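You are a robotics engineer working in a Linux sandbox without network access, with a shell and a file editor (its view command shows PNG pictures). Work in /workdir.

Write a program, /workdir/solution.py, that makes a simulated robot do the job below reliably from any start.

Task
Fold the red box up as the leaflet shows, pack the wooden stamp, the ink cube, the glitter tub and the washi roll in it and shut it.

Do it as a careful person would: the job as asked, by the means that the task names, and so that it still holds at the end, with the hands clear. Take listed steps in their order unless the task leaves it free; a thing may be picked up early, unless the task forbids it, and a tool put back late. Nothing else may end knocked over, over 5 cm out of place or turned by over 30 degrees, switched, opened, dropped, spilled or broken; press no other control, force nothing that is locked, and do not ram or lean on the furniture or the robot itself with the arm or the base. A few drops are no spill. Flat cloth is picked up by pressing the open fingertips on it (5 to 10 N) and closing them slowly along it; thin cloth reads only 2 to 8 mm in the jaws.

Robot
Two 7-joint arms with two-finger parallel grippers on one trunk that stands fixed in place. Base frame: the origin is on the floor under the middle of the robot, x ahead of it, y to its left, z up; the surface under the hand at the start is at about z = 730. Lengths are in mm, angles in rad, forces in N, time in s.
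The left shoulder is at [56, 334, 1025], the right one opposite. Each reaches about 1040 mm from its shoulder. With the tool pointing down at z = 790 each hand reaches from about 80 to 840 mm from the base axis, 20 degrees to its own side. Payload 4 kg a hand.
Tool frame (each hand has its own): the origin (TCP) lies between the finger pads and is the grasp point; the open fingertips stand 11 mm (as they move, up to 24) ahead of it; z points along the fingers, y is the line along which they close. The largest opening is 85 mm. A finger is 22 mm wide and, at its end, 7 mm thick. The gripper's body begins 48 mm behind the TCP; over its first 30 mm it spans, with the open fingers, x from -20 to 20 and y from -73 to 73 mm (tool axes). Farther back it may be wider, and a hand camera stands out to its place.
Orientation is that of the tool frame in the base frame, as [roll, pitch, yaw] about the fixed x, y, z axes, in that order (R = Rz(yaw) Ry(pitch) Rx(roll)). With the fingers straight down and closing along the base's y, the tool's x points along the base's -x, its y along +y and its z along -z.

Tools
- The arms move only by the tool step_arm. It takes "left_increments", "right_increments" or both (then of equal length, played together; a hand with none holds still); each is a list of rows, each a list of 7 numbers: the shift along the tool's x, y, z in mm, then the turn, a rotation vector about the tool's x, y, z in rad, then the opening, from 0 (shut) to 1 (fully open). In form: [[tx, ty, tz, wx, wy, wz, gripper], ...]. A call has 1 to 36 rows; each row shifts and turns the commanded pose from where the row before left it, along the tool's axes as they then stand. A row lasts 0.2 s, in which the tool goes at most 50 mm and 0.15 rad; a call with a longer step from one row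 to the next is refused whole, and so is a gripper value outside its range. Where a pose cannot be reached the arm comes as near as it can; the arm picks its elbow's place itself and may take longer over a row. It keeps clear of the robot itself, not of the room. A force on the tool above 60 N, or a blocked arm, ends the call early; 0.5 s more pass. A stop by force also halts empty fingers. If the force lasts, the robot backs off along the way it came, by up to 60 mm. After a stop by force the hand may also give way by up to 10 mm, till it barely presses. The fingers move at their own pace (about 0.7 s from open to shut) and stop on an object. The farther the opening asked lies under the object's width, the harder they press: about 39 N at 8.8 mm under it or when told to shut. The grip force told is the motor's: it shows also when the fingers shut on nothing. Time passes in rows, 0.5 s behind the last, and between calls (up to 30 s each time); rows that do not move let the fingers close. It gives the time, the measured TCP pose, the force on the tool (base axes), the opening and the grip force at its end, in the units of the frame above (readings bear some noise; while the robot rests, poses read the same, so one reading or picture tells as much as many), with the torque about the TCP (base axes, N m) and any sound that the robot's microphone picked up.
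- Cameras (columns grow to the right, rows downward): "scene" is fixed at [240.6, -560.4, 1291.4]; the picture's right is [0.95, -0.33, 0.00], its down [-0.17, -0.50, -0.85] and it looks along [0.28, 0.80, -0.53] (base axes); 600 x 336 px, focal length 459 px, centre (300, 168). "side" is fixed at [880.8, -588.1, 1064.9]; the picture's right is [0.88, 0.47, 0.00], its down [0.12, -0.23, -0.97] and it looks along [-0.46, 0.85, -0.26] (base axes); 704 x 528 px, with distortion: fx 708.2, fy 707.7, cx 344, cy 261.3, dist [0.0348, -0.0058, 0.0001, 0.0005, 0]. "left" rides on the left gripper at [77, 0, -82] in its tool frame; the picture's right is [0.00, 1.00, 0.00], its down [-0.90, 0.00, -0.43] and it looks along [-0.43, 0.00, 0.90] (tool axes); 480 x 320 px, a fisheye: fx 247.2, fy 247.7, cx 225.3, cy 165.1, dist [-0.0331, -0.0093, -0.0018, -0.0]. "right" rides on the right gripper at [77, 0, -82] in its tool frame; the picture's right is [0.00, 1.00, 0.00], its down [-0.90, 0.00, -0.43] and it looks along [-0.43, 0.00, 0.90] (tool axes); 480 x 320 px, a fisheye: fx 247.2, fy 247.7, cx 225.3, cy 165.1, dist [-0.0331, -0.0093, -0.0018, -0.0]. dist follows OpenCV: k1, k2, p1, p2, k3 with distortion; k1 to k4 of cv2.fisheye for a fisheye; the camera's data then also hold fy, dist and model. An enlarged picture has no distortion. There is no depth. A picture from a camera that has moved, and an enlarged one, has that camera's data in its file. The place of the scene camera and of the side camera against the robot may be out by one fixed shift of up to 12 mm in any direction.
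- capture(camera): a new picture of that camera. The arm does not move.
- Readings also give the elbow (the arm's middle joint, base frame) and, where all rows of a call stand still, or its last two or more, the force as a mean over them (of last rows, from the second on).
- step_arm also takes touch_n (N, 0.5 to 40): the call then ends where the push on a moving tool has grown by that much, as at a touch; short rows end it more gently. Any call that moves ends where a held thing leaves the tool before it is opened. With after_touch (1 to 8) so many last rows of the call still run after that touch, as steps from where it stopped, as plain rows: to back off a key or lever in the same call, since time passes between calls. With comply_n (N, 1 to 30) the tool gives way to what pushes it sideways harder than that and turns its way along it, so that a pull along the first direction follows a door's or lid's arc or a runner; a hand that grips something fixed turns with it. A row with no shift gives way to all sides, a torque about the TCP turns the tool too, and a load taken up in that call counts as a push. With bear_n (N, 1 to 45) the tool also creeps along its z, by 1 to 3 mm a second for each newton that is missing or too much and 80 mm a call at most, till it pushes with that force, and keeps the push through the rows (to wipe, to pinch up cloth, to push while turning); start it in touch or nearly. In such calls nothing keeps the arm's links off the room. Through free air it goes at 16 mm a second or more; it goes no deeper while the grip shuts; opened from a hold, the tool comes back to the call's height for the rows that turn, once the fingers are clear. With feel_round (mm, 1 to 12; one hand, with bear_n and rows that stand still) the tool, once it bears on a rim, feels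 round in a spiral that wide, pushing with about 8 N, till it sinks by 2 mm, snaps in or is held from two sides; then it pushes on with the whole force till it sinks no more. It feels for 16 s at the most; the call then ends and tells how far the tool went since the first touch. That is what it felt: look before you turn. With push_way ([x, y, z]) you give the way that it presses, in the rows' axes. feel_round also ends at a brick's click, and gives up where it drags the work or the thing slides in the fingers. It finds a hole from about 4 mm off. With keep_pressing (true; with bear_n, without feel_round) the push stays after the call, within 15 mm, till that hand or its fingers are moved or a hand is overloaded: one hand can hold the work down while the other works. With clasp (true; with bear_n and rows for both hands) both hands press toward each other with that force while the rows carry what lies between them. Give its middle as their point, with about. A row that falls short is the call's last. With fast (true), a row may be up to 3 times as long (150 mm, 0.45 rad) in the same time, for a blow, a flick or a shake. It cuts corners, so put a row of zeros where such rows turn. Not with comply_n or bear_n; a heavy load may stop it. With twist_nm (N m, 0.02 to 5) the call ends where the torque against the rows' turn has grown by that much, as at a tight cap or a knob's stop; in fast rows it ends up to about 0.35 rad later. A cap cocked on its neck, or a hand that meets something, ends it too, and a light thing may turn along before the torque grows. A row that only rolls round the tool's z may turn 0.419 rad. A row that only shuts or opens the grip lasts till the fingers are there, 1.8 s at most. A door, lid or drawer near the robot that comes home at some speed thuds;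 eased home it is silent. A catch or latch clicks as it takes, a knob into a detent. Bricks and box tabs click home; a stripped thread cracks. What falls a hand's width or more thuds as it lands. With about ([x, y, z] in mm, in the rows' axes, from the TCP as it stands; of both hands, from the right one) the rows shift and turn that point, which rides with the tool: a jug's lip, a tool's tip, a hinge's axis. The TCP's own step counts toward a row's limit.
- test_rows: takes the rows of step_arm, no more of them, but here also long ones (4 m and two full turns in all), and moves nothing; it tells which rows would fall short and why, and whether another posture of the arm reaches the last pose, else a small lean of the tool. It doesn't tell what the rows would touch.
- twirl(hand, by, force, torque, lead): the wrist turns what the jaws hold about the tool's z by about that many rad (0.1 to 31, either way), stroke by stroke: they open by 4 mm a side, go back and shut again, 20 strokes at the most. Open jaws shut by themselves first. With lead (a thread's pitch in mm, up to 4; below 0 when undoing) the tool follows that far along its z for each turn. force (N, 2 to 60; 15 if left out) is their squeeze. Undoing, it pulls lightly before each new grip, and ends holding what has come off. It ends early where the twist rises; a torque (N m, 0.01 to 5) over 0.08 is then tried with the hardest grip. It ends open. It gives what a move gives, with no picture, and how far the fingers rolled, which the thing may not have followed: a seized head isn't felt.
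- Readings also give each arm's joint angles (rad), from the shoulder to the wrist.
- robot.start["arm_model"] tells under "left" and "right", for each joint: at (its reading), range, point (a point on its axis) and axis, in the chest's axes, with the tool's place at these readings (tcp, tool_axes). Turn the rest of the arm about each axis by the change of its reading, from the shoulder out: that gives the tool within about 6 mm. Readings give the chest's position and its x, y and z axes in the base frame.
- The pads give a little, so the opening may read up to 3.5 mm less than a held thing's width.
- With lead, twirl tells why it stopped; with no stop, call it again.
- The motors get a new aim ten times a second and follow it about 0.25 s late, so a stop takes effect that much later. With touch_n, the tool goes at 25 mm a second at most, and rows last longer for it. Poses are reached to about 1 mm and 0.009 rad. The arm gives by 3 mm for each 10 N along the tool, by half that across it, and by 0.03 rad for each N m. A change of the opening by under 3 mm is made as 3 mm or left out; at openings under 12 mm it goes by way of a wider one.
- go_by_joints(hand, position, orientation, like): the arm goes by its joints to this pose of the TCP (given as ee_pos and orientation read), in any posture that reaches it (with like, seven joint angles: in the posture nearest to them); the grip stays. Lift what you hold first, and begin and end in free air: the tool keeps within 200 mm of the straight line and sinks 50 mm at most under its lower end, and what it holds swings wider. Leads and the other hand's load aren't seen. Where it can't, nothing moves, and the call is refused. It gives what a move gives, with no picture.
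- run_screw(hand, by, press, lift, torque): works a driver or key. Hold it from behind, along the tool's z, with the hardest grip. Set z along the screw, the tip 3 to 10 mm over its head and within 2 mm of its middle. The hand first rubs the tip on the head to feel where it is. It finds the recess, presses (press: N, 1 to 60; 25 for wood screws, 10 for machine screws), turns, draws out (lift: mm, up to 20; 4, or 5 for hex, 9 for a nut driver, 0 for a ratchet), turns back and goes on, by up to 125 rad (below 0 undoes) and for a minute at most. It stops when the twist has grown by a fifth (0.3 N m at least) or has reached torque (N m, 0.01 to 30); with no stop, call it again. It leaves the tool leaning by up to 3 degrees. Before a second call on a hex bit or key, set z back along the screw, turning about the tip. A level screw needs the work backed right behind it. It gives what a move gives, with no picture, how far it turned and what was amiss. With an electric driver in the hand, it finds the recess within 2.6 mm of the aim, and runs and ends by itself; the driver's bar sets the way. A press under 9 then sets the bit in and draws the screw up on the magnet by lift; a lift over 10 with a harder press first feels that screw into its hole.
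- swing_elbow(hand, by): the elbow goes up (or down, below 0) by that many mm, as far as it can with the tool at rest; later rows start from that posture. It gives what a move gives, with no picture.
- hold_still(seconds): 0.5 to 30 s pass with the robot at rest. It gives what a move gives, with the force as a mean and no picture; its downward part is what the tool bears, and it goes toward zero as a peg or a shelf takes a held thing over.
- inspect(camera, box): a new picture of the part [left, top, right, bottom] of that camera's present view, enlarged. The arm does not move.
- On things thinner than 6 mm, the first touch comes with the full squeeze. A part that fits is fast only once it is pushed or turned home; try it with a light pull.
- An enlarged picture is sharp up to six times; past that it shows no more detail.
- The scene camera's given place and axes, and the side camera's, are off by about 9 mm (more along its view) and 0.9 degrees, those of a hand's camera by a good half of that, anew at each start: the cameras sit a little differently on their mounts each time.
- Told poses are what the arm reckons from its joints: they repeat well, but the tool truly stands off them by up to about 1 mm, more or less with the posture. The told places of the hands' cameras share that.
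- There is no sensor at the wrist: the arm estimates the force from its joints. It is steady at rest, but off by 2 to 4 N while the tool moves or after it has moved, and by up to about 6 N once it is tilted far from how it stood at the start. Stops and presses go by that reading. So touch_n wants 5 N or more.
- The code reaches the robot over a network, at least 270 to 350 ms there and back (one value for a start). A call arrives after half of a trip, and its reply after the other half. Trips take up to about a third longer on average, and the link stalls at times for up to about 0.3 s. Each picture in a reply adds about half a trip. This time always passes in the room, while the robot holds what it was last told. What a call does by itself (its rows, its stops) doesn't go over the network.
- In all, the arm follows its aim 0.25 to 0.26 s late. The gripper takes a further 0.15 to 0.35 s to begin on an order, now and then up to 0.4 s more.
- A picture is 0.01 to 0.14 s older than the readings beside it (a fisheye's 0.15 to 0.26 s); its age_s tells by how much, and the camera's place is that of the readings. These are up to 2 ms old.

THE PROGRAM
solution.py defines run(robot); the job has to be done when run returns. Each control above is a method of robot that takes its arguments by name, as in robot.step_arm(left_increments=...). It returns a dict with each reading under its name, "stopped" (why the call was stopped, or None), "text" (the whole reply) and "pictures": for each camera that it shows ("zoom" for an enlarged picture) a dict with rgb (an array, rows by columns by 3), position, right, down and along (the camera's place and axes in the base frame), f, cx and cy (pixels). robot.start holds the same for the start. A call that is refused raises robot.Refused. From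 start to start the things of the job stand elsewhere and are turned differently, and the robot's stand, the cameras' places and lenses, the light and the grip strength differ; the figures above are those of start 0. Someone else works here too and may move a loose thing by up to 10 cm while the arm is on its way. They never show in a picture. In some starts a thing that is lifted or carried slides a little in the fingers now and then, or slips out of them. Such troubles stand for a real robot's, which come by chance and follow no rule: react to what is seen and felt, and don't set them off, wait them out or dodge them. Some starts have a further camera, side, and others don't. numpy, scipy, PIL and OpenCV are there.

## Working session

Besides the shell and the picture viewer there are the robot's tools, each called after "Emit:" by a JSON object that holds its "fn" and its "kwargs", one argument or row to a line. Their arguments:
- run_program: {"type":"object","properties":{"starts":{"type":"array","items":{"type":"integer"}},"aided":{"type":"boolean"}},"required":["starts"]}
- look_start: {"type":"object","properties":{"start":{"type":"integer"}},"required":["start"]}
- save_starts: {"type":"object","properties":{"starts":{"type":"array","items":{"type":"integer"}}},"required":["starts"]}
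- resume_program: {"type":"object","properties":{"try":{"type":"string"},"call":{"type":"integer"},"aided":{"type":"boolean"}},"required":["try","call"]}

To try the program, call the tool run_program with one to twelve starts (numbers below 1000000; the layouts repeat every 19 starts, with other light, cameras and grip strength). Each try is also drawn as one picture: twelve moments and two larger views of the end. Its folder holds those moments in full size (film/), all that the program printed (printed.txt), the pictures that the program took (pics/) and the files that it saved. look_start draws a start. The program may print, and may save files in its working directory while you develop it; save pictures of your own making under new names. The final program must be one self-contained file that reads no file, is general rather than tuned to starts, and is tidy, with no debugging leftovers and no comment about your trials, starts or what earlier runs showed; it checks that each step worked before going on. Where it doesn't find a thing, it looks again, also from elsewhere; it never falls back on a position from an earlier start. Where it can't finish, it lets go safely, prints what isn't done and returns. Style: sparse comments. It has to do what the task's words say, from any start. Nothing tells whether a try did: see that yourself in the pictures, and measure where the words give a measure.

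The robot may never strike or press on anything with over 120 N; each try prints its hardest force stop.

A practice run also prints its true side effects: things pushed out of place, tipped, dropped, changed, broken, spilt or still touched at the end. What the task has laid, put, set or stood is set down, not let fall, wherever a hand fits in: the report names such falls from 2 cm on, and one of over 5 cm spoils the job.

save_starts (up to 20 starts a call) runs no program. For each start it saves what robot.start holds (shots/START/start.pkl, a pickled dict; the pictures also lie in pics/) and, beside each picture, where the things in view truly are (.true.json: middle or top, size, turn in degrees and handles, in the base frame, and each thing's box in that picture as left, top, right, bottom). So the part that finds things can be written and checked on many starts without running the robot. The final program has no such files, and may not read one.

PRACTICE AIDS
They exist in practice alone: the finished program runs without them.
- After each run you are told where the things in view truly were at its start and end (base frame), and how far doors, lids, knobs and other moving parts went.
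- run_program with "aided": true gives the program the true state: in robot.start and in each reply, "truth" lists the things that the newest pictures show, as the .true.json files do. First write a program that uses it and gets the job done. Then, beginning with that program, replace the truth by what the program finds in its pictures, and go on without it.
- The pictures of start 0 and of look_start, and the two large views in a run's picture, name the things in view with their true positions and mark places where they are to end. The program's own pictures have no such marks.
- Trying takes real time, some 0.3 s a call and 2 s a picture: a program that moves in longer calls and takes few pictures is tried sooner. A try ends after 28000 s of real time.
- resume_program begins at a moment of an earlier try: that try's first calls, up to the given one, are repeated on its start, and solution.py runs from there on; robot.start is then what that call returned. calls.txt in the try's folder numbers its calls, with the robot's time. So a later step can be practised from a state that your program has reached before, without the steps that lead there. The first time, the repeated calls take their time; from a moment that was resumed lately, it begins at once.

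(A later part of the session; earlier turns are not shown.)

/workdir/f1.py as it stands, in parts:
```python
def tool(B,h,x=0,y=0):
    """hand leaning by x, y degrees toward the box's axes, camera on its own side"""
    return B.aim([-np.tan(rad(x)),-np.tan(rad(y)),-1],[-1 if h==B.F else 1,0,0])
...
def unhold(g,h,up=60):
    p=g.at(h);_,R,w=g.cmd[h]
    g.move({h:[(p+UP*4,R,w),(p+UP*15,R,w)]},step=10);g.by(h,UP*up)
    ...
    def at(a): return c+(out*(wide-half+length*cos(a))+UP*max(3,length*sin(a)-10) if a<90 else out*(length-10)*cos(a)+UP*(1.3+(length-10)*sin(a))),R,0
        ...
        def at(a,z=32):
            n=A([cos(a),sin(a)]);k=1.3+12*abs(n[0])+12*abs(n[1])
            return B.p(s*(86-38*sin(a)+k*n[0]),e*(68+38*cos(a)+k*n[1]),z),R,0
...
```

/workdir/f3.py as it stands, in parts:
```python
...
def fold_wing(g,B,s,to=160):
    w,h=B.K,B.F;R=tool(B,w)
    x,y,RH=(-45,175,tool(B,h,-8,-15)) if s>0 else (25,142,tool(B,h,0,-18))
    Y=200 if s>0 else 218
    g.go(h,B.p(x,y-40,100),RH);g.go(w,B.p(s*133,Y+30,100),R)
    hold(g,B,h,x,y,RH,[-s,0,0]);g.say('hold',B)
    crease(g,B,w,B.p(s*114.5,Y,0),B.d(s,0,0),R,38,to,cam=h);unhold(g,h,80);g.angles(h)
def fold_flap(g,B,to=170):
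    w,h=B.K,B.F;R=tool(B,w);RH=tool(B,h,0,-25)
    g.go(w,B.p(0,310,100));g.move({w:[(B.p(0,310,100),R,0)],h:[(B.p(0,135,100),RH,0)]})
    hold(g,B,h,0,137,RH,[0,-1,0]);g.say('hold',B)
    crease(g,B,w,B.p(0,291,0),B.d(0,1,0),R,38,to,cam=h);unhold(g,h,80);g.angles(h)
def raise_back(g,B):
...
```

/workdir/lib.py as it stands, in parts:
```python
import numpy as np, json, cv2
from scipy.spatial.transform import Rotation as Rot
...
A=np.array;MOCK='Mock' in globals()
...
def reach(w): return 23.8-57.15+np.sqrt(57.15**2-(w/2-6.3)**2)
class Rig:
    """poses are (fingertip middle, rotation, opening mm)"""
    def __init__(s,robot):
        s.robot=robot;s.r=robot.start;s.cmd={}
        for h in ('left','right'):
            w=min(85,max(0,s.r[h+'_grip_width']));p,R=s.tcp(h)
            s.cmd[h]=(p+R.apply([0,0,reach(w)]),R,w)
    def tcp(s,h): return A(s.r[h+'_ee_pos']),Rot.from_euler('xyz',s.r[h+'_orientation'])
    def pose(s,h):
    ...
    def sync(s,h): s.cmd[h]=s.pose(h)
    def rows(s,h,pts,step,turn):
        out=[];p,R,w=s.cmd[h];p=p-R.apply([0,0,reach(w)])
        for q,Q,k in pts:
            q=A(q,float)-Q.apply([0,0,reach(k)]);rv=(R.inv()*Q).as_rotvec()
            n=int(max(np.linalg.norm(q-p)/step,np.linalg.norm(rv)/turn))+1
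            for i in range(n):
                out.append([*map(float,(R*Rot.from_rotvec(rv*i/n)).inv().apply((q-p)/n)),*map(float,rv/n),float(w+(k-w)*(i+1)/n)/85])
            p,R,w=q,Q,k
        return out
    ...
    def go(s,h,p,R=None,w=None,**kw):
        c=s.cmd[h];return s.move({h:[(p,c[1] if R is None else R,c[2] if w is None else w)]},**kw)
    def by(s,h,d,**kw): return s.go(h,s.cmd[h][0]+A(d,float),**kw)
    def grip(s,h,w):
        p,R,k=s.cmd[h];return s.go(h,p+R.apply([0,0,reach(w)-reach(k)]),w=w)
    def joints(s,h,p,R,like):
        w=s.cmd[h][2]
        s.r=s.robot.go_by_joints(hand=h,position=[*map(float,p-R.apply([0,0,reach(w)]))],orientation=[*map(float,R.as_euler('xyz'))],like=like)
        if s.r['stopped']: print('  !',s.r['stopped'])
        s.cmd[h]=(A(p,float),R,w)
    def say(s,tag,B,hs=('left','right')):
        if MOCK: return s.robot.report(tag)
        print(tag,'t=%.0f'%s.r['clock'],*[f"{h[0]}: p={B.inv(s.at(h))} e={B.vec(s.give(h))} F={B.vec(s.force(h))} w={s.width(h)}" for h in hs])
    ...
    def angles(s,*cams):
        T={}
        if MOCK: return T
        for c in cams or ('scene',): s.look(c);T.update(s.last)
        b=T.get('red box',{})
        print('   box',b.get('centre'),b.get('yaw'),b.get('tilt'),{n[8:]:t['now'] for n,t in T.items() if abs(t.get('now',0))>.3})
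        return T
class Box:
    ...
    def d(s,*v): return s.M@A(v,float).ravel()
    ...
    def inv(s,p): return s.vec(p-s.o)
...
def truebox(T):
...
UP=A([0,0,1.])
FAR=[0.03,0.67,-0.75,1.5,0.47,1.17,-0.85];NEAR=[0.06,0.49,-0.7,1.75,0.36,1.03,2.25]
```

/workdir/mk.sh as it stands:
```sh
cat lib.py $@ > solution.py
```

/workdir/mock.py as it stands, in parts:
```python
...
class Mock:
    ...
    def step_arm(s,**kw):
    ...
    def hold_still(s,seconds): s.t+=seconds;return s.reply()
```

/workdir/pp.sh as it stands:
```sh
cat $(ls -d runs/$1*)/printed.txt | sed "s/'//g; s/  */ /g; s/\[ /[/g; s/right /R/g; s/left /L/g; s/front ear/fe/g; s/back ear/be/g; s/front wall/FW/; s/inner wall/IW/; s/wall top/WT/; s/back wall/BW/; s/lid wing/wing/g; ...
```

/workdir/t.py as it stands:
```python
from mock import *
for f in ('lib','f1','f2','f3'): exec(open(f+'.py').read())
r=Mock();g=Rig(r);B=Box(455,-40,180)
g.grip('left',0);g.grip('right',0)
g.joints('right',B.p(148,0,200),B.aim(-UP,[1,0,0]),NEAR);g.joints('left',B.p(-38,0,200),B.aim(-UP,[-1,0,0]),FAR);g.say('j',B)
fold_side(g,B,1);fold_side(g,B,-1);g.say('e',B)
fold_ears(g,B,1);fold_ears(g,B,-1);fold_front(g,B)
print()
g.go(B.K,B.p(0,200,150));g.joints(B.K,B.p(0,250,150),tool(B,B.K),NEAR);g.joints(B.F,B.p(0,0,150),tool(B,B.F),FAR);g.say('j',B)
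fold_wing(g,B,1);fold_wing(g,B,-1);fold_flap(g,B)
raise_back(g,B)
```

```bash
cd /workdir; sh pp.sh 022
```

```text
drag t=20 l: p=[-3.1 -52.4 4.1] e=[-3.1 -2.4 6.1] F=[-2.3 -5.2 13.5] w=0.0 r: p=[-1.9 175.4 3.1] e=[-1.9 -4.6 5.1] F=[-3.2 -7.3 10.6] w=0.0
 box [459, -35, 732.0] 179.0 0 {}
hold t=28 l: p=[-37.4 0. 6. ] e=[-2.4 0. 20.1] F=[5.9 -6.5 34.3] w=0.0 r: p=[148.5 0.2 90.2] e=[0.5 0.2 0.2] F=[-0.2 -0.8 -2.2] w=0.0
 pre 7.1 [-11.8 0.3 8.2] -1.9
pry t=36 l: p=[-41.6 1.9 5.9] e=[-6.6 1.9 20.1] F=[0.3 -3.9 31.3] w=0.0 r: p=[95.4 0.5 41.6] e=[1.4 0.5 -0.1] F=[3.1 -0.8 1.8] w=0.0
 box [463, -37, 731.0] 179.0 0 {Rside: 83.2}
over t=42 l: p=[-41.6 2.1 5.9] e=[-6.6 2.1 20.1] F=[0.3 -3.5 31. ] w=0.0 r: p=[62.4 0.3 28.5] e=[0.9 0.3 2.8] F=[4. 1. 5.6] w=0.0
 box [464, -37, 731.0] 179.0 0 {Rside: 136.4, Rfe: -3.5, Rbe: -3.4}
 box [463, -37, 732.0] 179.0 0 {Rside: 81.3, Rbe: -0.9, Rfe: -0.9}
hold t=66 l: p=[-147.1 -0.3 90.3] e=[0.9 -0.3 0.3] F=[-0.5 0.4 -0.5] w=0.0 r: p=[36.9 -0.2 4.8] e=[1.9 -0.2 19. ] F=[8.7 6.8 41.7] w=0.0
 pre 9.2 [15.9 -4.2 0.8] 0.2
pry t=73 l: p=[-97.7 -1.2 42.6] e=[-1.5 -1.2 0.9] F=[-5. -0.7 1.6] w=0.0 r: p=[36.6 -0.6 4.9] e=[1.6 -0.6 19. ] F=[8.6 6.4 41.7] w=0.0
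 box [464, -36, 731.0] 179.0 0 {Lside: 85.8, Rside: 81.3, Rbe: -0.9, Rfe: -0.9}
over t=80 l: p=[-68.1 -1. 28.9] e=[-4.6 -1. 3.1] F=[-8.8 0.6 5.9] w=0.0 r: p=[36.2 -0.8 5. ] e=[1.2 -0.8 19.1] F=[8.1 5.8 41.6] w=0.0
 box [464, -36, 731.0] 179.0 0 {Lside: 136.5, Rside: 81.3, Lbe: -3.6, Lfe: -3.6, Rbe: -0.9, Rfe: -0.9}
 box [464, -35, 732.0] 179.0 0 {Rside: 81.3, Lside: 81.7, Rbe: -0.9, Rfe: -0.9, Lbe: -1.1, Lfe: -1.1}
hold t=105 l: p=[-0.3 -24.9 4.5] e=[-0.3 0.1 13.3] F=[6.2 -5.4 29.8] w=0.0 r: p=[100.5 109.7 89.1] e=[0.5 -0.3 -0.9] F=[-1. -2.7 0.3] w=0.0
ear t=111 l: p=[-3.2 -24.9 4.2] e=[-3.2 0.1 13.1] F=[3.4 -4.7 27.9] w=0.0 r: p=[46.7 51.2 31. ] e=[-0.9 0.6 -1. ] F=[-2.1 -0.7 0.1] w=0.0
 box [468, -35, 731.0] -180.0 0 {Rbe: 136.8, Rside: 78.3, Lside: 81.7, Lfe: -1.1, Rfe: -0.9, Lbe: -1.1}
ear t=124 l: p=[-3.3 -24.6 4.2] e=[-3.3 0.4 13.1] F=[3.1 -4.1 27.6] w=0.0 r: p=[-47.4 51.4 31.4] e=[0.2 0.9 -0.6] F=[-0.9 -1.1 -0.3] w=0.0
 box [468, -35, 731.0] -180.0 0 {Lbe: 128, Lside: 82.8, Rside: 75.4, Lfe: -1.1, Rfe: -0.9, Rbe: 78.4}
 box [468, -36, 732.0] -180.0 0 {Lbe: 73.2, Lside: 78.3, Rside: 75.4, Lfe: -1.1, Rfe: -0.9, Rbe: 78.4}
hold t=140 l: p=[99.5 -109.9 89.6] e=[-0.5 0.1 -0.4] F=[-0.6 0.2 0.5] w=0.0 r: p=[-0.8 25.7 3.5] e=[-0.8 0.7 12.3] F=[5. 3.4 29.3] w=0.0
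ear t=145 l: p=[47.2 -50.9 31.3] e=[-0.4 -0.3 -0.7] F=[-1. -1.6 0.6] w=0.0 r: p=[-1.2 25.3 3.4] e=[-1.2 0.3 12.2] F=[4.2 2.7 29. ] w=0.0
 box [469, -35, 731.0] -180.0 0 {Rfe: 132.1, Rbe: 78.4, Rside: 80.8, Lbe: 73.2, Lside: 78.3, Lfe: -1.1}
ear t=159 l: p=[-48.4 -51.4 30.3] e=[-0.8 -0.8 -1.7] F=[0.7 -1.4 0.2] w=0.0 r: p=[-1.9 24.8 3.3] e=[-1.9 -0.2 12.2] F=[2.8 2. 29. ] w=0.0
 box [469, -35, 731.0] -179.0 0 {Lfe: 130.6, Lside: 78.7, Rbe: 78.4, Lbe: 73.2, Rside: 77.3, Rfe: 75.9}
 box [469, -35, 732.0] -179.0 0 {Lfe: 75.1, Rbe: 78.4, Lbe: 73.2, Lside: 76.8, Rside: 77.3, Rfe: 75.9}
hold t=175 l: p=[-0.1 -185.9 89.2] e=[-0.1 0.1 -0.8] F=[-1.2 -0.3 -0.5] w=0.0 r: p=[-0.4 41.3 3.5] e=[-0.4 2.3 16.9] F=[7.7 6.5 38.8] w=0.0
 pre 7.4 [1. 10.7 9.6] -1.6
pry t=184 l: p=[-1.1 -100.9 29.8] e=[-1.1 -0.9 -1.1] F=[-1.3 -2.6 2.5] w=0.0 r: p=[-1.2 40.6 3.4] e=[-1.2 1.6 16.8] F=[5.4 6.3 38.6] w=0.0
 box [471, -34, 731.0] -179.0 0 {IW: 129.6, FW: 1.1, WT: 11.9, Rbe: 78.4, Lbe: 73.2, Rfe: 75.9, Lfe: 75.1, Rside: 77.3, Lside: 76.8}
 box [471, -33, 731.0] -179.0 0 {Rbe: 78.4, Lbe: 73.2, IW: 71.8, Rside: 77.3, Lside: 76.8, WT: 4.3, Lfe: 75.1, Rfe: 75.9}
[1.2 1. -0. ] [-0. -121.4 0. ]
in t=199 l: p=[-45.8 -114.9 17.4] e=[-0.8 -1.2 0.1] F=[1.7 -3.9 1. ] w=32.3 r: p=[-1.4 40.1 3.3] e=[-2.7 0.2 16.6] F=[3.2 3.8 37.1] w=0.0
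 box [472, -32, 731.0] -179.0 0 {IW: 125.9, WT: 10.7, Lfe: 75.1, FW: 5.2, Rbe: 78.4, Lbe: 73.2, Rside: 77.3, Lside: 76.8, Rfe: 75.9}
up t=207 l: p=[-46.1 -58.9 39. ] e=[-1.1 4.4 19. ] F=[7. -1.8 33.1] w=29.9 r: p=[-1.8 40. 3.3] e=[-3. 0.1 16.6] F=[2.2 3.5 35.9] w=0.0
 box [472, -32, 731.0] -179.0 0 {Lfe: 90.9, WT: 15, IW: 109.4, FW: 90.6, Rbe: 78.4, Lbe: 73.2, Lside: 82.6, Rside: 82.6, Rfe: 90.9}
pinch t=211 l: p=[-46.1 -63. 30. ] e=[-1.1 4. 10. ] F=[1.9 1.4 17.7] w=22.4 r: p=[-1.8 40.1 3.4] e=[-3. 0.2 16.7] F=[2.4 3.6 36.5] w=0.0
 box [472, -32, 731.0] -179.0 0 {Lfe: 89.6, WT: 31, IW: 118.5, FW: 89.6, Rbe: 78.4, Lbe: 73.2, Lside: 85.7, Rside: 85.7, Rfe: 89.6}
above t=218 l: p=[-46. -67.5 22.4] e=[-1. 0.5 2.4] F=[-2.1 -0.8 5.7] w=9.2 r: p=[60.4 -67.3 60.8] e=[0.4 0.7 -1.2] F=[-2.1 -3.6 -0.5] w=0.0
 box [471, -33, 732.0] -179.0 0 {Lfe: 89.8, WT: 46, IW: 122.1, FW: 90.4, Rfe: 89.8, Lside: 87.7, Rside: 87.7, Rbe: 78.4, Lbe: 73.1}
press t=222 l: p=[-44.8 -67.5 22.1] e=[0.2 0.5 2.4] F=[-0.8 0.6 0.7] w=14.3 r: p=[59.2 -67.7 54.1] e=[-0.8 0.3 2.1] F=[-0.3 -2.3 6.5] w=0.0
 box [471, -32, 732.0] -179.0 0 {Lfe: 89.8, WT: 46.7, IW: 121.8, FW: 90.4, Rfe: 89.8, Rside: 87.7, Lside: 87.7, Rbe: 78.4, Lbe: 73.1}
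press t=224 l: p=[-44.9 -68. 22.1] e=[0.1 0. 2.4] F=[-1.2 -0.8 0.9] w=13.6 r: p=[59.2 -67.7 53.3] e=[-0.8 0.3 7.3] F=[1.8 0.3 18.8] w=0.0
 box [471, -32, 732.0] -179.0 0 {Lfe: 89.6, WT: 54.4, IW: 115.8, FW: 89.8, Rfe: 89.6, Rside: 87.7, Lside: 87.7, Rbe: 78.4, Lbe: 73.1, BW: -0.7}
press t=226 l: p=[-45.2 -68.3 22.4] e=[-0.2 -0.3 2.7] F=[-2. -2.1 0.1] w=13.6 r: p=[58.8 -67.8 52. ] e=[-1.2 0.2 12. ] F=[2.8 2.3 25.8] w=0.0
 box [471, -32, 732.0] -180.0 0 {Lfe: 89.5, WT: 72.5, Rfe: 89.5, IW: 99.6, FW: 89.2, Rside: 88.2, Lside: 88.2, Rbe: 78.4, Lbe: 73.1, BW: -0.8}
 ! stopped in row 1 (Lhand): the held thing Lthe tool; the commanded pose is now the measured one
press t=228 l: p=[-45.2 -67.5 22.5] e=[0. 0. 0.] F=[-1.3 -0.1 1.3] w=13.2 r: p=[58.9 -67.5 52.6] e=[0. 0. 0.] F=[-0.6 -1. 4.1] w=0.0
 box [471, -33, 732.0] -180.0 0 {Lfe: 89.6, WT: 68.5, IW: 103.9, FW: 89.3, Rfe: 89.6, Rside: 88.1, Lside: 88.1, Rbe: 78.4, Lbe: 73.1}
shut t=232 l: p=[-45. -68.3 22.9] e=[0.2 -0.8 0.1] F=[-1.5 -1.2 0.3] w=9.7 r: p=[58.8 -68. 53. ] e=[-0.1 -0.5 0.4] F=[-0.7 -1.7 4.4] w=0.0
 box [470, -33, 732.0] -180.0 0 {Lfe: 89.6, WT: 68.9, IW: 111.1, FW: 90, Rfe: 89.6, Rside: 88.3, Lside: 88.3, Rbe: 78.4, Lbe: 73.1}
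 box [470, -33, 732.0] -180.0 0 {Lfe: 89.6, WT: 60.8, IW: 88.5, FW: 89.3, Rfe: 89.6, Rside: 87.8, Lside: 87.8, Rbe: 78.4, Lbe: 73.1}
 box [470, -32, 732.0] -180.0 0 {Lfe: 89.3, WT: 54, IW: 92.6, FW: 87.2, Lside: 87.5, Rbe: 78.3, Rfe: 89.3, Rside: 87.5, Lbe: 73.1}
end t=240 l: p=[-45.6 -67.8 114.9] e=[-0.4 -0.3 0.7] F=[-0.9 0.7 -0.2] w=40.5 r: p=[59.3 60.1 97.7] e=[0.6 -0.6 -1.6] F=[-0.8 -2.6 0.3] w=0.0
 q ([0.96, 0.79, 0.7, 1.44, -0.53, 1.11, -0.18], [239, 88, 1319]) ([-0.39, 0.72, -0.97, 2.08, 0.42, 0.45, 2.4], [310, -443, 1344])
 box [472, -32, 732.0] -180.0 0 {IW: 73.8, WT: 37.4, Rside: 82.3, Rfe: 81.3, Rbe: 78.2, Lside: 82.3, Lfe: 81.3, Lbe: 73, FW: 51.7}
```

```bash
cd /workdir; python3 - <<'E'
s=open('lib.py').read()
a=s.index('    def rows(');b=s.index('    def go(')
s=s[:a]+'''    def steps(s,start,pts,step,turn):
        out=[];p,R,w=start
        for q,Q,k in pts:
            q=A(q,float);rv=(R.inv()*Q).as_rotvec()
            n=int(max(np.linalg.norm(wrist(q,Q,k)-wrist(p,R,w))/step,np.linalg.norm(rv)/turn))+1
            out+=[(p+(q-p)*t,R*Rot.from_rotvec(rv*t),w+(k-w)*t) for t in np.arange(1,n+1)/n];p,R,w=q,Q,k
        return out
    def move(s,paths,step=40,turn=.13,**kw):
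        todo={h:s.steps(s.cmd[h],v,step,turn) for h,v in paths.items()}
        while any(todo.values()):
            n=min(36,max(map(len,todo.values())));rows={};goal=dict(s.cmd)
            for h,v in todo.items():
                seq=[s.cmd[h]]+v[:n];seq+=seq[-1:]*(n+1-len(seq));s.cmd[h]=seq[-1]
                rows[h+'_increments']=[[*map(float,a[1].inv().apply(wrist(*b)-wrist(*a))),*map(float,(a[1].inv()*b[1]).as_rotvec()),float(np.clip(b[2]/85,0,1))] for a,b in zip(seq,seq[1:])]
            s.r=s.robot.step_arm(**rows,**kw);why=s.r['stopped']
            ex=[l for l in s.r['text'].split('\\n') if not l.startswith(('clock','left_','right_','chest','left joints','right joints'))]
            if ex and any(ex): print('  !',' | '.join(ex)[:300])
            if why and 'left the tool' in why and s.bare:
                i=int(re.search(r'row (\\d+)',s.r['text'])[1])-1 if 'in row' in s.r['text'] else n-1
                for h in s.cmd:
                    rest=todo.get(h,[])[i:] or [s.cmd[h]];s.cmd[h]=(*s.cmd[h][:2],rest[0][2]);s.sync(h)
                    todo[h]=s.steps(s.cmd[h],rest[:1],10,turn)+rest[1:]
            elif why or 'out of reach' in s.r['text']:
                for h in (s.cmd if why else paths): s.sync(h)
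                return why or 'short'
            else: todo={h:v[n:] for h,v in todo.items()}
'''+s[b:]
s=s.replace("class Rig:","def wrist(p,R,w): return p-R.apply([0,0,reach(w)])\nclass Rig:").replace("s.robot=robot;","s.robot=robot;s.bare=True;").replace("import numpy as np, json, cv2","import numpy as np, json, cv2, re")
open('lib.py','w').write(s)
E
python3 t.py | tail -1 | cut -c1-100; grep -E " 2(0|1|2)[0-9]\.[0-9] s" runs/022_start2/calls.txt | tr '\n' ';'
```

```text
  [slide] hand (60, 'llink3', 'rlink1') arms 307 y -356..367 xmax 557 zlow 14 lim 0.50 |q6| 0.28 q4 
87 207.4 s step_arm;88 207.7 s capture;89 209.4 s step_arm;90 211.2 s hold_still;91 211.5 s capture;92 213.5 s step_arm;93 215.5 s step_arm;94 217.5 s step_arm;95 220.5 s step_arm;96 220.8 s capture;97 222.4 s step_arm;98 222.8 s capture;99 224.2 s step_arm;100 224.5 s capture;101 225.8 s step_arm;102 226.2 s capture;103 227.7 s step_arm;104 228.0 s capture;105 229.6 s step_arm;
```

```bash
cd /workdir; cat > e.py <<'E'
def run(robot):
    g=Rig(robot);B=Box(471,-32.5,180.7);w,h='left','right'
    g.cmd[w]=(g.cmd[w][0],g.cmd[w][1],13);g.sync(w)
    p=g.at(h)
    for z in (46,38,34):
        g.go(h,B.p(60,-68,z),step=4);g.say('press',B);g.angles()
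    g.grip(w,0);g.r=g.robot.hold_still(seconds=1);g.say('shut',B);print(g.r['text'][-100:]);g.angles()
    g.grip(w,40);g.angles();unhold(g,h,30);g.by(h,B.d(0,130,0));g.angles();g.by(w,UP*90);g.say('end',B)
    g.go(B.K,B.p(0,200,150));g.joints(B.K,B.p(0,250,150),tool(B,B.K),NEAR);g.joints(B.F,B.p(0,0,150),tool(B,B.F),FAR);T=g.angles()
    if T['red box front wall']['now']<85: return
    B=truebox(T)
    fold_wing(g,B,1);B=truebox(g.angles('left','right'))
    fold_wing(g,B,-1);B=truebox(g.angles('left','right'))
    fold_flap(g,B);B=truebox(g.angles('left','right'))
    raise_back(g,B);g.angles('left','scene')
E
sh mk.sh f1.py f2.py f3.py e.py
```

```text
(no output)
```

Emit:
{"fn": "resume_program", "kwargs": {
  "try": "022_start2",
  "call": 96,
  "aided": true
}}

```text
start 2: the program ran to its end; ended at 249 s after 20 calls; force stops 0; side effects: none; picture: runs/023_start2/film.png
truly, at the start (base frame, mm): red box middle [473.0, 32.0, 732.0], turned 177.0 degrees; wooden stamp middle [677.0, -115.0, 740.0], turned 57.0 degrees; red box inside top [473.0, 30.0, 733.0], turned 177.0 degrees; ink cube middle [658.0, 8.0, 739.0], turned -166.0 degrees; glitter tub middle [653.0, 254.0, 741.0], turned 74.0 degrees; washi roll middle [725.0, 47.0, 740.0], turned 58.0 degrees; red box left lid wing middle [558.0, -162.0, 731.0], turned to 0.0 degrees (shut 90.0, open 0.0); red box lid middle [463.0, -154.0, 731.0], turned to 0.1 degrees (shut 90.0, open 0.0); red box lid flap middle [459.0, -240.0, 731.0], turned to -0.0 degrees (shut 90.0, open 0.0); red box back wall middle [468.0, -64.0, 732.0], turned to -0.1 degrees (shut 90.0, open 0.0); red box left back ear middle [573.0, -69.0, 732.0], turned to -0.0 degrees (shut 90.0, open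 0.0); red box right lid wing middle [368.0, -153.0, 731.0], turned to 0.0 degrees (shut 90.0, open 0.0); red box inner wall middle [480.0, 182.0, 732.0], turned to 0.0 degrees (shut 90.0, open 0.0); red box wall top middle [479.0, 155.0, 732.0], turned to 0.0 degrees (shut 90.0, open 0.0); red box front wall middle [477.0, 127.0, 732.0], turned to -0.0 degrees (shut 90.0, open 0.0); red box right back ear middle [363.0, -58.0, 732.0], turned to -0.0 degrees (shut 90.0, open 0.0)
truly, at the end (base frame, mm): red box middle [471.0, -33.0, 732.0], turned -180.0 degrees; wooden stamp middle [677.0, -115.0, 740.0], turned 57.0 degrees; red box inside top [471.0, -35.0, 733.0], turned -180.0 degrees; ink cube middle [658.0, 8.0, 739.0], turned -166.0 degrees; glitter tub middle [653.0, 254.0, 741.0], turned 74.0 degrees; washi roll middle [725.0, 47.0, 740.0], turned 58.0 degrees; red box inner wall middle [471.0, 45.0, 782.0], turned to 72.1 degrees (shut 90.0, open 0.0); red box wall top middle [471.0, 68.0, 773.0], turned to 40.7 degrees (shut 90.0, open 0.0); red box right side middle [387.0, -33.0, 756.0], turned to 83.6 degrees (shut 90.0, open 0.0); red box left side middle [556.0, -33.0, 756.0], turned to 83.6 degrees (shut 90.0, open 0.0); red box right front ear middle [416.0, 39.0, 759.0], turned to 82.4 degrees (shut 90.0, open 0.0); red box left front ear middle [527.0, 39.0, 759.0], turned to 82.4 degrees (shut 90.0, open 0.0); red box right back ear middle [413.0, -107.0, 758.0], turned to 78.3 degrees (shut 90.0, open 0.0); red box left back ear middle [530.0, -109.0, 758.0], turned to 73.0 degrees (shut 90.0, open 0.0); red box front wall middle [471.0, 54.0, 751.0], turned to 51.9 degrees (shut 90.0, open 0.0); red box lid flap middle [471.0, -305.0,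 732.0], turned to 0.3 degrees (shut 90.0, open 0.0)
truly, parts that move: red box left lid wing turns from 90 (shut) to 0 (open) degrees: 0 at the start, 0 to 0.1 on the way, 0.1 at the end; red box lid turns from 90 (shut) to 0 (open) degrees: 0.1 at the start, -0.1 to 0.1 on the way, -0.1 at the end; red box lid flap turns from 90 (shut) to 0 (open) degrees: -0 at the start, -0 to 0.3 on the way, 0.3 at the end; red box back wall turns from 90 (shut) to 0 (open) degrees: -0.1 at the start, -1.6 to 0.1 on the way, 0.1 at the end; red box left back ear turns from 90 (shut) to 0 (open) degrees: -0 at the start, -6.7 to 128.4 on the way, 73 at the end; red box right lid wing turns from 90 (shut) to 0 (open) degrees: 0 at the start, 0 to 0.1 on the way, 0.1 at the end; red box inner wall turns from 90 (shut) to 0 (open) degrees: 0 at the start, 0 to 129.6 on the way, 72.1 at the end; red box wall top turns from 90 (shut) to 0 (open) degrees: 0 at the start, 0 to 73.1 on the way, 40.7 at the end
0.7] w=14.1 r: p=[ 59.2 -68.3  54.6] e=[-0.8 -0.3  8.6] F=[ 0.9  2.3 16. ] w=0.0
   box [471.0, -32.0, 733.0] -179.0 1 {'left front ear': 89.6, 'wall top': 51.2, 'inner wall': 118.6, 'front wall': 90.0, 'right front ear': 89.6, 'left side': 87.7, 'right side': 87.7, 'right back ear': 78.4, 'left back ear': 73.1, 'back wall': -0.8}
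press t=224 l: p=[-44.7 -66.4  22.4] e=[-0.2 -1.6  0. ] F=[-1.5 -2.7  0.5] w=13.6 r: p=[ 59.  -68.5  52.4] e=[-1.  -0.5 14.4] F=[ 3.7  5.5 28.9] w=0.0
   box [471.0, -32.0, 733.0] -180.0 1 {'left front ear': 89.5, 'wall top': 73.1, 'inner wall': 99.4, 'right front ear': 89.5, 'front wall': 89.2, 'right side': 88.3, 'left side': 88.3, 'right back ear': 78.4, 'left back ear': 73.1, 'back wall': -1.3}
press t=226 l: p=[-44.7 -66.9  22.4] e=[-0.2 -2.1  0. ] F=[-1.4 -3.2  0.6] w=14.3 r: p=[ 58.9 -69.3  52.1] e=[-1.1 -1.3 18.1] F=[ 5.4  6.4 37.2] w=0.0
   box [471.0, -32.0, 734.0] -180.0 2 {'left front ear': 89.5, 'wall top': 73.1, 'inner wall': 99.4, 'right front ear': 89.5, 'front wall': 89.2, 'right side': 88.3, 'left side': 88.3, 'right back ear': 78.4, 'left back ear': 73.1, 'back wall': -1.3}
shut t=230 l: p=[-44.8 -66.2  22.8] e=[-0.3 -1.5  0.1] F=[-2.1 -3.3  0.2] w=13.6 r: p=[ 58.9 -67.9  52. ] e=[-1.1  0.1 18. ] F=[ 5.5  7.9 38.2] w=0.0
: [-0.8, -0.3, 1024.7]
chest axes: [[1.0, 0.0, 0.0006], [0.0, 1.0, 0.0002], [-0.0006, -0.0002, 1.0]]
   box [471.0, -32.0, 732.0] -180.0 1 {'left front ear': 89.5, 'wall top': 73.1, 'inner wall': 99.4, 'right front ear': 89.5, 'front wall': 89.2, 'right side': 88.3, 'left side': 88.3, 'right back ear': 78.4, 'left back ear': 73.1, 'back wall': -1.1}
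   box [471.0, -31.0, 741.0] -180.0 8 {'left front ear': 89.5, 'wall top': 73.1, 'inner wall': 99.4, 'right front ear': 89.5, 'front wall': 89.2, 'left side': 88.3, 'right side': 88.3, 'right back ear': 78.4, 'left back ear': 73.1, 'back wall': -1.6}
   box [470.0, -29.0, 732.0] -180.0 0 {'left front ear': 89.3, 'wall top': 55.4, 'inner wall': 87.6, 'front wall': 86.4, 'left side': 87.9, 'right back ear': 78.3, 'right front ear': 89.3, 'right side': 87.9, 'left back ear': 73.1}
end t=239 l: p=[-44.9 -65.5 111.7] e=[-0.5 -0.8 -2.4] F=[-1.2  0.  -0.6] w=40.5 r: p=[58.2 55.7 96.6] e=[-0.7 -0.1 -0.6] F=[-2.2 -3.5 -0.5] w=0.0
   box [471.0, -33.0, 732.0] -180.0 0 {'inner wall': 72.1, 'wall top': 40.7, 'right side': 83.6, 'left side': 83.6, 'right front ear': 82.4, 'left front ear': 82.4, 'right back ear': 78.3, 'left back ear': 73.0, 'front wall': 51.9}
```

```bash
cd /workdir; sh pp.sh 023
```

```text
press t=223 l: p=[-44.5 -65.6 22.4] e=[-0. -0.9 0. ] F=[-1.7 -1.7 0.7] w=14.1 r: p=[59.2 -68.3 54.6] e=[-0.8 -0.3 8.6] F=[0.9 2.3 16. ] w=0.0
 box [471, -32, 733.0] -179.0 1 {Lfe: 89.6, WT: 51.2, IW: 118.6, FW: 90, Rfe: 89.6, Lside: 87.7, Rside: 87.7, Rbe: 78.4, Lbe: 73.1, BW: -0.8}
press t=224 l: p=[-44.7 -66.4 22.4] e=[-0.2 -1.6 0. ] F=[-1.5 -2.7 0.5] w=13.6 r: p=[59. -68.5 52.4] e=[-1. -0.5 14.4] F=[3.7 5.5 28.9] w=0.0
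 box [471, -32, 733.0] -180.0 1 {Lfe: 89.5, WT: 73.1, IW: 99.4, Rfe: 89.5, FW: 89.2, Rside: 88.3, Lside: 88.3, Rbe: 78.4, Lbe: 73.1, BW: -1.3}
press t=226 l: p=[-44.7 -66.9 22.4] e=[-0.2 -2.1 0. ] F=[-1.4 -3.2 0.6] w=14.3 r: p=[58.9 -69.3 52.1] e=[-1.1 -1.3 18.1] F=[5.4 6.4 37.2] w=0.0
 box [471, -32, 734.0] -180.0 2 {Lfe: 89.5, WT: 73.1, IW: 99.4, Rfe: 89.5, FW: 89.2, Rside: 88.3, Lside: 88.3, Rbe: 78.4, Lbe: 73.1, BW: -1.3}
shut t=230 l: p=[-44.8 -66.2 22.8] e=[-0.3 -1.5 0.1] F=[-2.1 -3.3 0.2] w=13.6 r: p=[58.9 -67.9 52. ] e=[-1.1 0.1 18. ] F=[5.5 7.9 38.2] w=0.0
: [-0.8, -0.3, 1024.7]
chest axes: [[1, 0, 0.0006], [0, 1, 0.0002], [-0.0006, -0.0002, 1.0]]
 box [471, -32, 732.0] -180.0 1 {Lfe: 89.5, WT: 73.1, IW: 99.4, Rfe: 89.5, FW: 89.2, Rside: 88.3, Lside: 88.3, Rbe: 78.4, Lbe: 73.1, BW: -1.1}
 box [471, -31, 741.0] -180.0 8 {Lfe: 89.5, WT: 73.1, IW: 99.4, Rfe: 89.5, FW: 89.2, Lside: 88.3, Rside: 88.3, Rbe: 78.4, Lbe: 73.1, BW: -1.6}
 box [470, -29, 732.0] -180.0 0 {Lfe: 89.3, WT: 55.4, IW: 87.6, FW: 86.4, Lside: 87.9, Rbe: 78.3, Rfe: 89.3, Rside: 87.9, Lbe: 73.1}
end t=239 l: p=[-44.9 -65.5 111.7] e=[-0.5 -0.8 -2.4] F=[-1.2 0. -0.6] w=40.5 r: p=[58.2 55.7 96.6] e=[-0.7 -0.1 -0.6] F=[-2.2 -3.5 -0.5] w=0.0
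 box [471, -33, 732.0] -180.0 0 {IW: 72.1, WT: 40.7, Rside: 83.6, Lside: 83.6, Rfe: 82.4, Lfe: 82.4, Rbe: 78.3, Lbe: 73, FW: 51.9}
```

```bash
cd /workdir; python3 - <<'E'
s=open('e.py').read()
a=s.index("    p=g.at(h)");b=s.index("    g.grip(w,40)")
s=s[:a]+'''    g.go(w,B.p(-45,-68,9),step=5);g.say('low',B);g.angles()
    g.grip(w,9.5);g.say('9.5',B);g.angles()
    for z in (46,40,35):
        g.go(h,B.p(60,-66,z),step=4);g.say('press',B);print(g.r['left_grip_force']);g.angles()
    g.grip(w,0);g.r=g.robot.hold_still(seconds=1);g.say('shut',B);print(g.r['left_grip_force']);g.angles()
    g.by(h,UP*12,step=5)
'''+s[b:]
open('e.py','w').write(s)
E
sh mk.sh f1.py f2.py f3.py e.py
```

```text
(no output)
```

Emit:
{"fn": "resume_program", "kwargs": {
  "try": "022_start2",
  "call": 96,
  "aided": true
}}

```text
start 2: the program ran to its end; ended at 442 s after 108 calls; force stops 0; side effects: none; picture: runs/024_start2/film.png
truly, at the start (base frame, mm): red box middle [473.0, 32.0, 732.0], turned 177.0 degrees; wooden stamp middle [677.0, -115.0, 740.0], turned 57.0 degrees; red box inside top [473.0, 30.0, 733.0], turned 177.0 degrees; ink cube middle [658.0, 8.0, 739.0], turned -166.0 degrees; glitter tub middle [653.0, 254.0, 741.0], turned 74.0 degrees; washi roll middle [725.0, 47.0, 740.0], turned 58.0 degrees; red box left lid wing middle [558.0, -162.0, 731.0], turned to 0.0 degrees (shut 90.0, open 0.0); red box lid middle [463.0, -154.0, 731.0], turned to 0.1 degrees (shut 90.0, open 0.0); red box lid flap middle [459.0, -240.0, 731.0], turned to -0.0 degrees (shut 90.0, open 0.0); red box back wall middle [468.0, -64.0, 732.0], turned to -0.1 degrees (shut 90.0, open 0.0); red box left back ear middle [573.0, -69.0, 732.0], turned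 to -0.0 degrees (shut 90.0, open 0.0); red box right lid wing middle [368.0, -153.0, 731.0], turned to 0.0 degrees (shut 90.0, open 0.0); red box inner wall middle [480.0, 182.0, 732.0], turned to 0.0 degrees (shut 90.0, open 0.0); red box wall top middle [479.0, 155.0, 732.0], turned to 0.0 degrees (shut 90.0, open 0.0); red box front wall middle [477.0, 127.0, 732.0], turned to -0.0 degrees (shut 90.0, open 0.0); red box right back ear middle [363.0, -58.0, 732.0], turned to -0.0 degrees (shut 90.0, open 0.0)
truly, at the end (base frame, mm): red box middle [482.0, -38.0, 732.0], turned 179.0 degrees; wooden stamp middle [677.0, -115.0, 740.0], turned 57.0 degrees; red box inside top [482.0, -40.0, 733.0], turned 179.0 degrees; ink cube middle [658.0, 8.0, 739.0], turned -166.0 degrees; glitter tub middle [653.0, 254.0, 741.0], turned 74.0 degrees; washi roll middle [725.0, 47.0, 740.0], turned 58.0 degrees; red box lid flap middle [477.0, -293.0, 751.0], turned to 83.3 degrees (shut 90.0, open 0.0); red box wall top middle [484.0, 30.0, 779.0], turned to 95.0 degrees (shut 90.0, open 0.0); red box inner wall middle [484.0, 27.0, 755.0], turned to 85.1 degrees (shut 90.0, open 0.0); red box front wall middle [484.0, 33.0, 756.0], turned to 89.5 degrees (shut 90.0, open 0.0); red box lid middle [478.0, -225.0, 732.0], turned to -0.0 degrees (shut 90.0, open 0.0); red box left front ear middle [536.0, 29.0, 756.0], turned to 89.6 degrees (shut 90.0, open 0.0); red box right front ear middle [432.0, 31.0, 756.0], turned to 89.6 degrees (shut 90.0, open 0.0); red box left side middle [564.0, -40.0, 756.0], turned to 89.8 degrees (shut 90.0, open 0.0); red box left lid wing middle [554.0, -229.0, 750.0], turned to 95.6 degrees (shut 90.0, open 0.0); red box right lid wing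 middle [403.0, -226.0, 750.0], turned to 95.1 degrees (shut 90.0, open 0.0)
truly, parts that move: red box left lid wing turns from 90 (shut) to 0 (open) degrees: 0 at the start, 0 to 159.8 on the way, 95.6 at the end; red box lid turns from 90 (shut) to 0 (open) degrees: 0.1 at the start, -0.1 to 0.1 on the way, -0 at the end; red box lid flap turns from 90 (shut) to 0 (open) degrees: -0 at the start, -0 to 172 on the way, 83.3 at the end; red box back wall turns from 90 (shut) to 0 (open) degrees: -0.1 at the start, -1 to 0.1 on the way, 0 at the end; red box left back ear turns from 90 (shut) to 0 (open) degrees: -0 at the start, -0 to 73.1 on the way, 73 at the end; red box right lid wing turns from 90 (shut) to 0 (open) degrees: 0 at the start, 0 to 159 on the way, 95.1 at the end; red box inner wall turns from 90 (shut) to 0 (open) degrees: 0 at the start, 0 to 122.1 on the way, 85.1 at the end; red box wall top turns from 90 (shut) to 0 (open) degrees: 0 at the start, 0 to 95 on the way, 95 at the end
95.1, 'left side': 89.4, 'right side': 89.4, 'wall top': 90.2}
   box [482.0, -39.0, 732.0] 179.0 0 {'lid flap': 103.3, 'left back ear': 73.0, 'right back ear': 78.2, 'left lid wing': 95.6, 'right lid wing': 95.1, 'left side': 89.4, 'right side': 89.4, 'wall top': 90.2}
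hold t=388 l: p=[-2.9 -7.9 13.5] e=[-2.9  4.1 26.7] F=[ 7.6 -0.6 49.3] w=0.0 r: p=[  0.2 275.6  99.3] e=[ 0.2  0.6 -0.7] F=[-1.4 -0.2 -1.3] w=0.0
   pre 7.3 [  1.4 -10.1   6.8] 0.3
pry t=394 l: p=[-3.2 -7.7 13.2] e=[-3.2  4.3 26.4] F=[ 7.4 -0.2 48.2] w=0.0 r: p=[  0.3 233.1  74.7] e=[ 0.3  0.  -0.5] F=[-1.9 -0.3 -0.6] w=0.0
   box [482.0, -39.0, 731.0] 179.0 0 {'inner wall': 85.4, 'wall top': 94.8, 'front wall': 90.0, 'lid flap': 103.3, 'left side': 89.8, 'right side': 89.8, 'left back ear': 73.0, 'right back ear': 78.2, 'right lid wing': 95.1}
   box [482.0, -39.0, 731.0] 179.0 0 {'lid flap': 103.3, 'inner wall': 85.4, 'wall top': 94.8, 'front wall': 90.0, 'left side': 89.8, 'right side': 89.8, 'left back ear': 73.0, 'right back ear': 78.2}
up t=418 l: p=[-3.4 -6.9 13.2] e=[-3.4  5.1 26.4] F=[ 7.2  0.6 47.3] w=0.0 r: p=[ -0.6 134.7 130.9] e=[-0.6 -0.3  0.5] F=[-1.6 -2.8 -0.1] w=0.0
   box [482.0, -39.0, 731.0] 179.0 0 {'inner wall': 85.4, 'wall top': 94.8, 'front wall': 89.9, 'left side': 89.8, 'right side': 89.8, 'left back ear': 73.0, 'right back ear': 78.2, 'right lid wing': 95.1}
slide t=420 l: p=[-3.5 -6.9 13.2] e=[-3.5  5.1 26.4] F=[ 7.   0.3 47.4] w=0.0 r: p=[ -0.  106.1  82.6] e=[-0.  -0.4  0.1] F=[-1.4 -1.5  1.5] w=0.0
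   box [482.0, -39.0, 731.0] 179.0 0 {'inner wall': 85.4, 'wall top': 94.8, 'front wall': 89.9, 'left side': 89.8, 'right side': 89.8, 'left back ear': 73.0, 'right back ear': 78.2, 'right lid wing': 95.1}
slide t=422 l: p=[-3.5 -6.9 13.2] e=[-3.5  5.1 26.4] F=[ 6.9  0.1 47.4] w=0.0 r: p=[-0.6 77.8 35. ] e=[-0.6 -0.2  0. ] F=[-1.2 -2.4 -0.6] w=0.0
   box [482.0, -39.0, 731.0] 179.0 0 {'inner wall': 85.4, 'wall top': 94.8, 'front wall': 89.9, 'right back ear': 78.2, 'left back ear': 73.0, 'left side': 89.8, 'right side': 89.8, 'right lid wing': 95.1}
   box [482.0, -39.0, 731.0] 179.0 0 {'inner wall': 85.3, 'lid flap': 82.7, 'wall top': 94.9, 'front wall': 89.9, 'left side': 89.8, 'right side': 89.8, 'left back ear': 73.0, 'right back ear': 78.2}
   box [482.0, -38.0, 732.0] 179.0 0 {'lid flap': 83.3, 'wall top': 95.0, 'inner wall': 85.1, 'front wall': 89.5, 'left front ear': 89.6, 'left side': 89.8, 'left lid wing': 95.6, 'right lid wing': 95.1, 'right side': 89.8}
```

```bash
cd /workdir; sh pp.sh 024 | head -24
```

```text
 ! stopped in row 3 (Lhand): the held thing Lthe tool; the commanded pose is now the measured one
low t=224 l: p=[-46. -68.3 10. ] e=[-1. -0.3 1. ] F=[-1. 0.8 3.6] w=13.6 r: p=[60.7 -65.1 60.8] e=[0. 0. 0.] F=[-2.1 -3.8 -0.3] w=0.0
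 box [471, -29, 732.0] -179.0 0 {Lfe: 89.9, IW: 121.1, FW: 90.4, WT: 51.7, Rfe: 89.9, Lside: 87.8, Rside: 87.8, Rbe: 78.3, Lbe: 73.1}
9.5 t=226 l: p=[-45.1 -69.4 9.4] e=[-0.1 -1.4 0.4] F=[-0.5 -0.7 3.3] w=11.2 r: p=[60.7 -65.1 60.8] e=[0. 0. 0.] F=[-2. -3.9 -0.4] w=0.0
 box [470, -30, 731.0] -179.0 0 {Lfe: 89.9, IW: 120.7, FW: 90.5, WT: 55.9, Rfe: 89.9, Lside: 87.8, Rside: 87.8, Rbe: 78.3, Lbe: 73.1}
press t=228 l: p=[-45. -69.5 9.2] e=[-0. -1.5 0.2] F=[-0.9 -1.7 2.1] w=10.8 r: p=[59.7 -67.6 53. ] e=[-0.3 -1.6 7. ] F=[1.6 1.2 13.7] w=0.0
4.2
 box [470, -30, 732.0] -179.0 0 {Lfe: 90, IW: 119.6, FW: 90.5, Rfe: 90, WT: 58.1, Lside: 87.9, Rside: 87.9, Rbe: 78.3, Lbe: 73.1, BW: -0.5}
 ! heard: click, click
press t=231 l: p=[-45. -69.7 9. ] e=[0. -1.7 0. ] F=[-0.5 -1.7 1.6] w=9.2 r: p=[59.5 -66.3 50. ] e=[-0.5 -0.3 10. ] F=[1.2 1.7 19. ] w=0.0
0.1
 box [470, -30, 734.0] -179.0 2 {Lfe: 89.6, IW: 98.6, FW: 89.6, Rfe: 89.6, WT: 81.7, Rside: 88.8, Lside: 88.8, Rbe: 78.3, Lbe: 73.1, BW: -1.0}
 ! stopped in row 1 (Lhand): the held thing Lthe tool; the commanded pose is now the measured one
press t=235 l: p=[-44.3 -70. 8.9] e=[0.7 -2. -0.1] F=[1.2 -2.8 -0.3] w=9.9 r: p=[58.7 -66.9 48.3] e=[-1.3 -0.9 13.3] F=[3.4 4.3 30.6] w=0.0
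2.1
 box [470, -29, 732.0] -180.0 0 {Lfe: 89.6, IW: 89.8, FW: 89.6, Rfe: 89.6, WT: 90.7, Rside: 89.2, Lside: 89.2, Rbe: 78.3, Lbe: 73, BW: -0.6}
shut t=238 l: p=[-44.6 -70.5 9.1] e=[0.4 -2.4 -0.2] F=[-1. -2.2 0.1] w=9.7 r: p=[58.4 -67.1 48.1] e=[-1.6 -1.1 13.1] F=[3. 4.5 30. ] w=0.0
21.2
 box [470, -29, 732.0] -180.0 0 {Lfe: 89.6, IW: 89, FW: 89.5, Rfe: 89.6, WT: 91.6, Rside: 89.3, Lside: 89.3, Rbe: 78.3, Lbe: 73.0}
 box [470, -29, 732.0] 180.0 0 {Lfe: 89.6, IW: 88.8, FW: 89.4, Rfe: 89.6, WT: 91.7, Rside: 89.4, Lside: 89.4, Rbe: 78.3, Lbe: 73.0}
 box [470, -29, 732.0] -180.0 0 {Lfe: 89.6, IW: 88.8, FW: 89.4, WT: 90.3, Lside: 89.4, Rbe: 78.3, Rfe: 89.6, Rside: 89.4, Lbe: 73.0}
end t=249 l: p=[-45.3 -68.1 101. ] e=[-0.3 -0.1 0.3] F=[-0.4 -0.5 0. ] w=40.5 r: p=[58.3 62.3 93. ] e=[0. -0.6 -1.1] F=[-2.5 -2.9 0.5] w=0.0
 box [470, -29, 732.0] -180.0 0 {WT: 90.3, IW: 88.8, FW: 89.4, Lside: 89.4, Rside: 89.4, Lfe: 89.6, Rfe: 89.6, Rbe: 78.3, Lbe: 73.0}
hold t=266 l: p=[-45.4 175.2 5.6] e=[-3.4 0.2 18.6] F=[4.2 -7.5 26. ] w=0.0 r: p=[133.2 229.4 100.2] e=[0.2 -0.6 0.2] F=[-1.7 -2.1 -1.3] w=0.0
```

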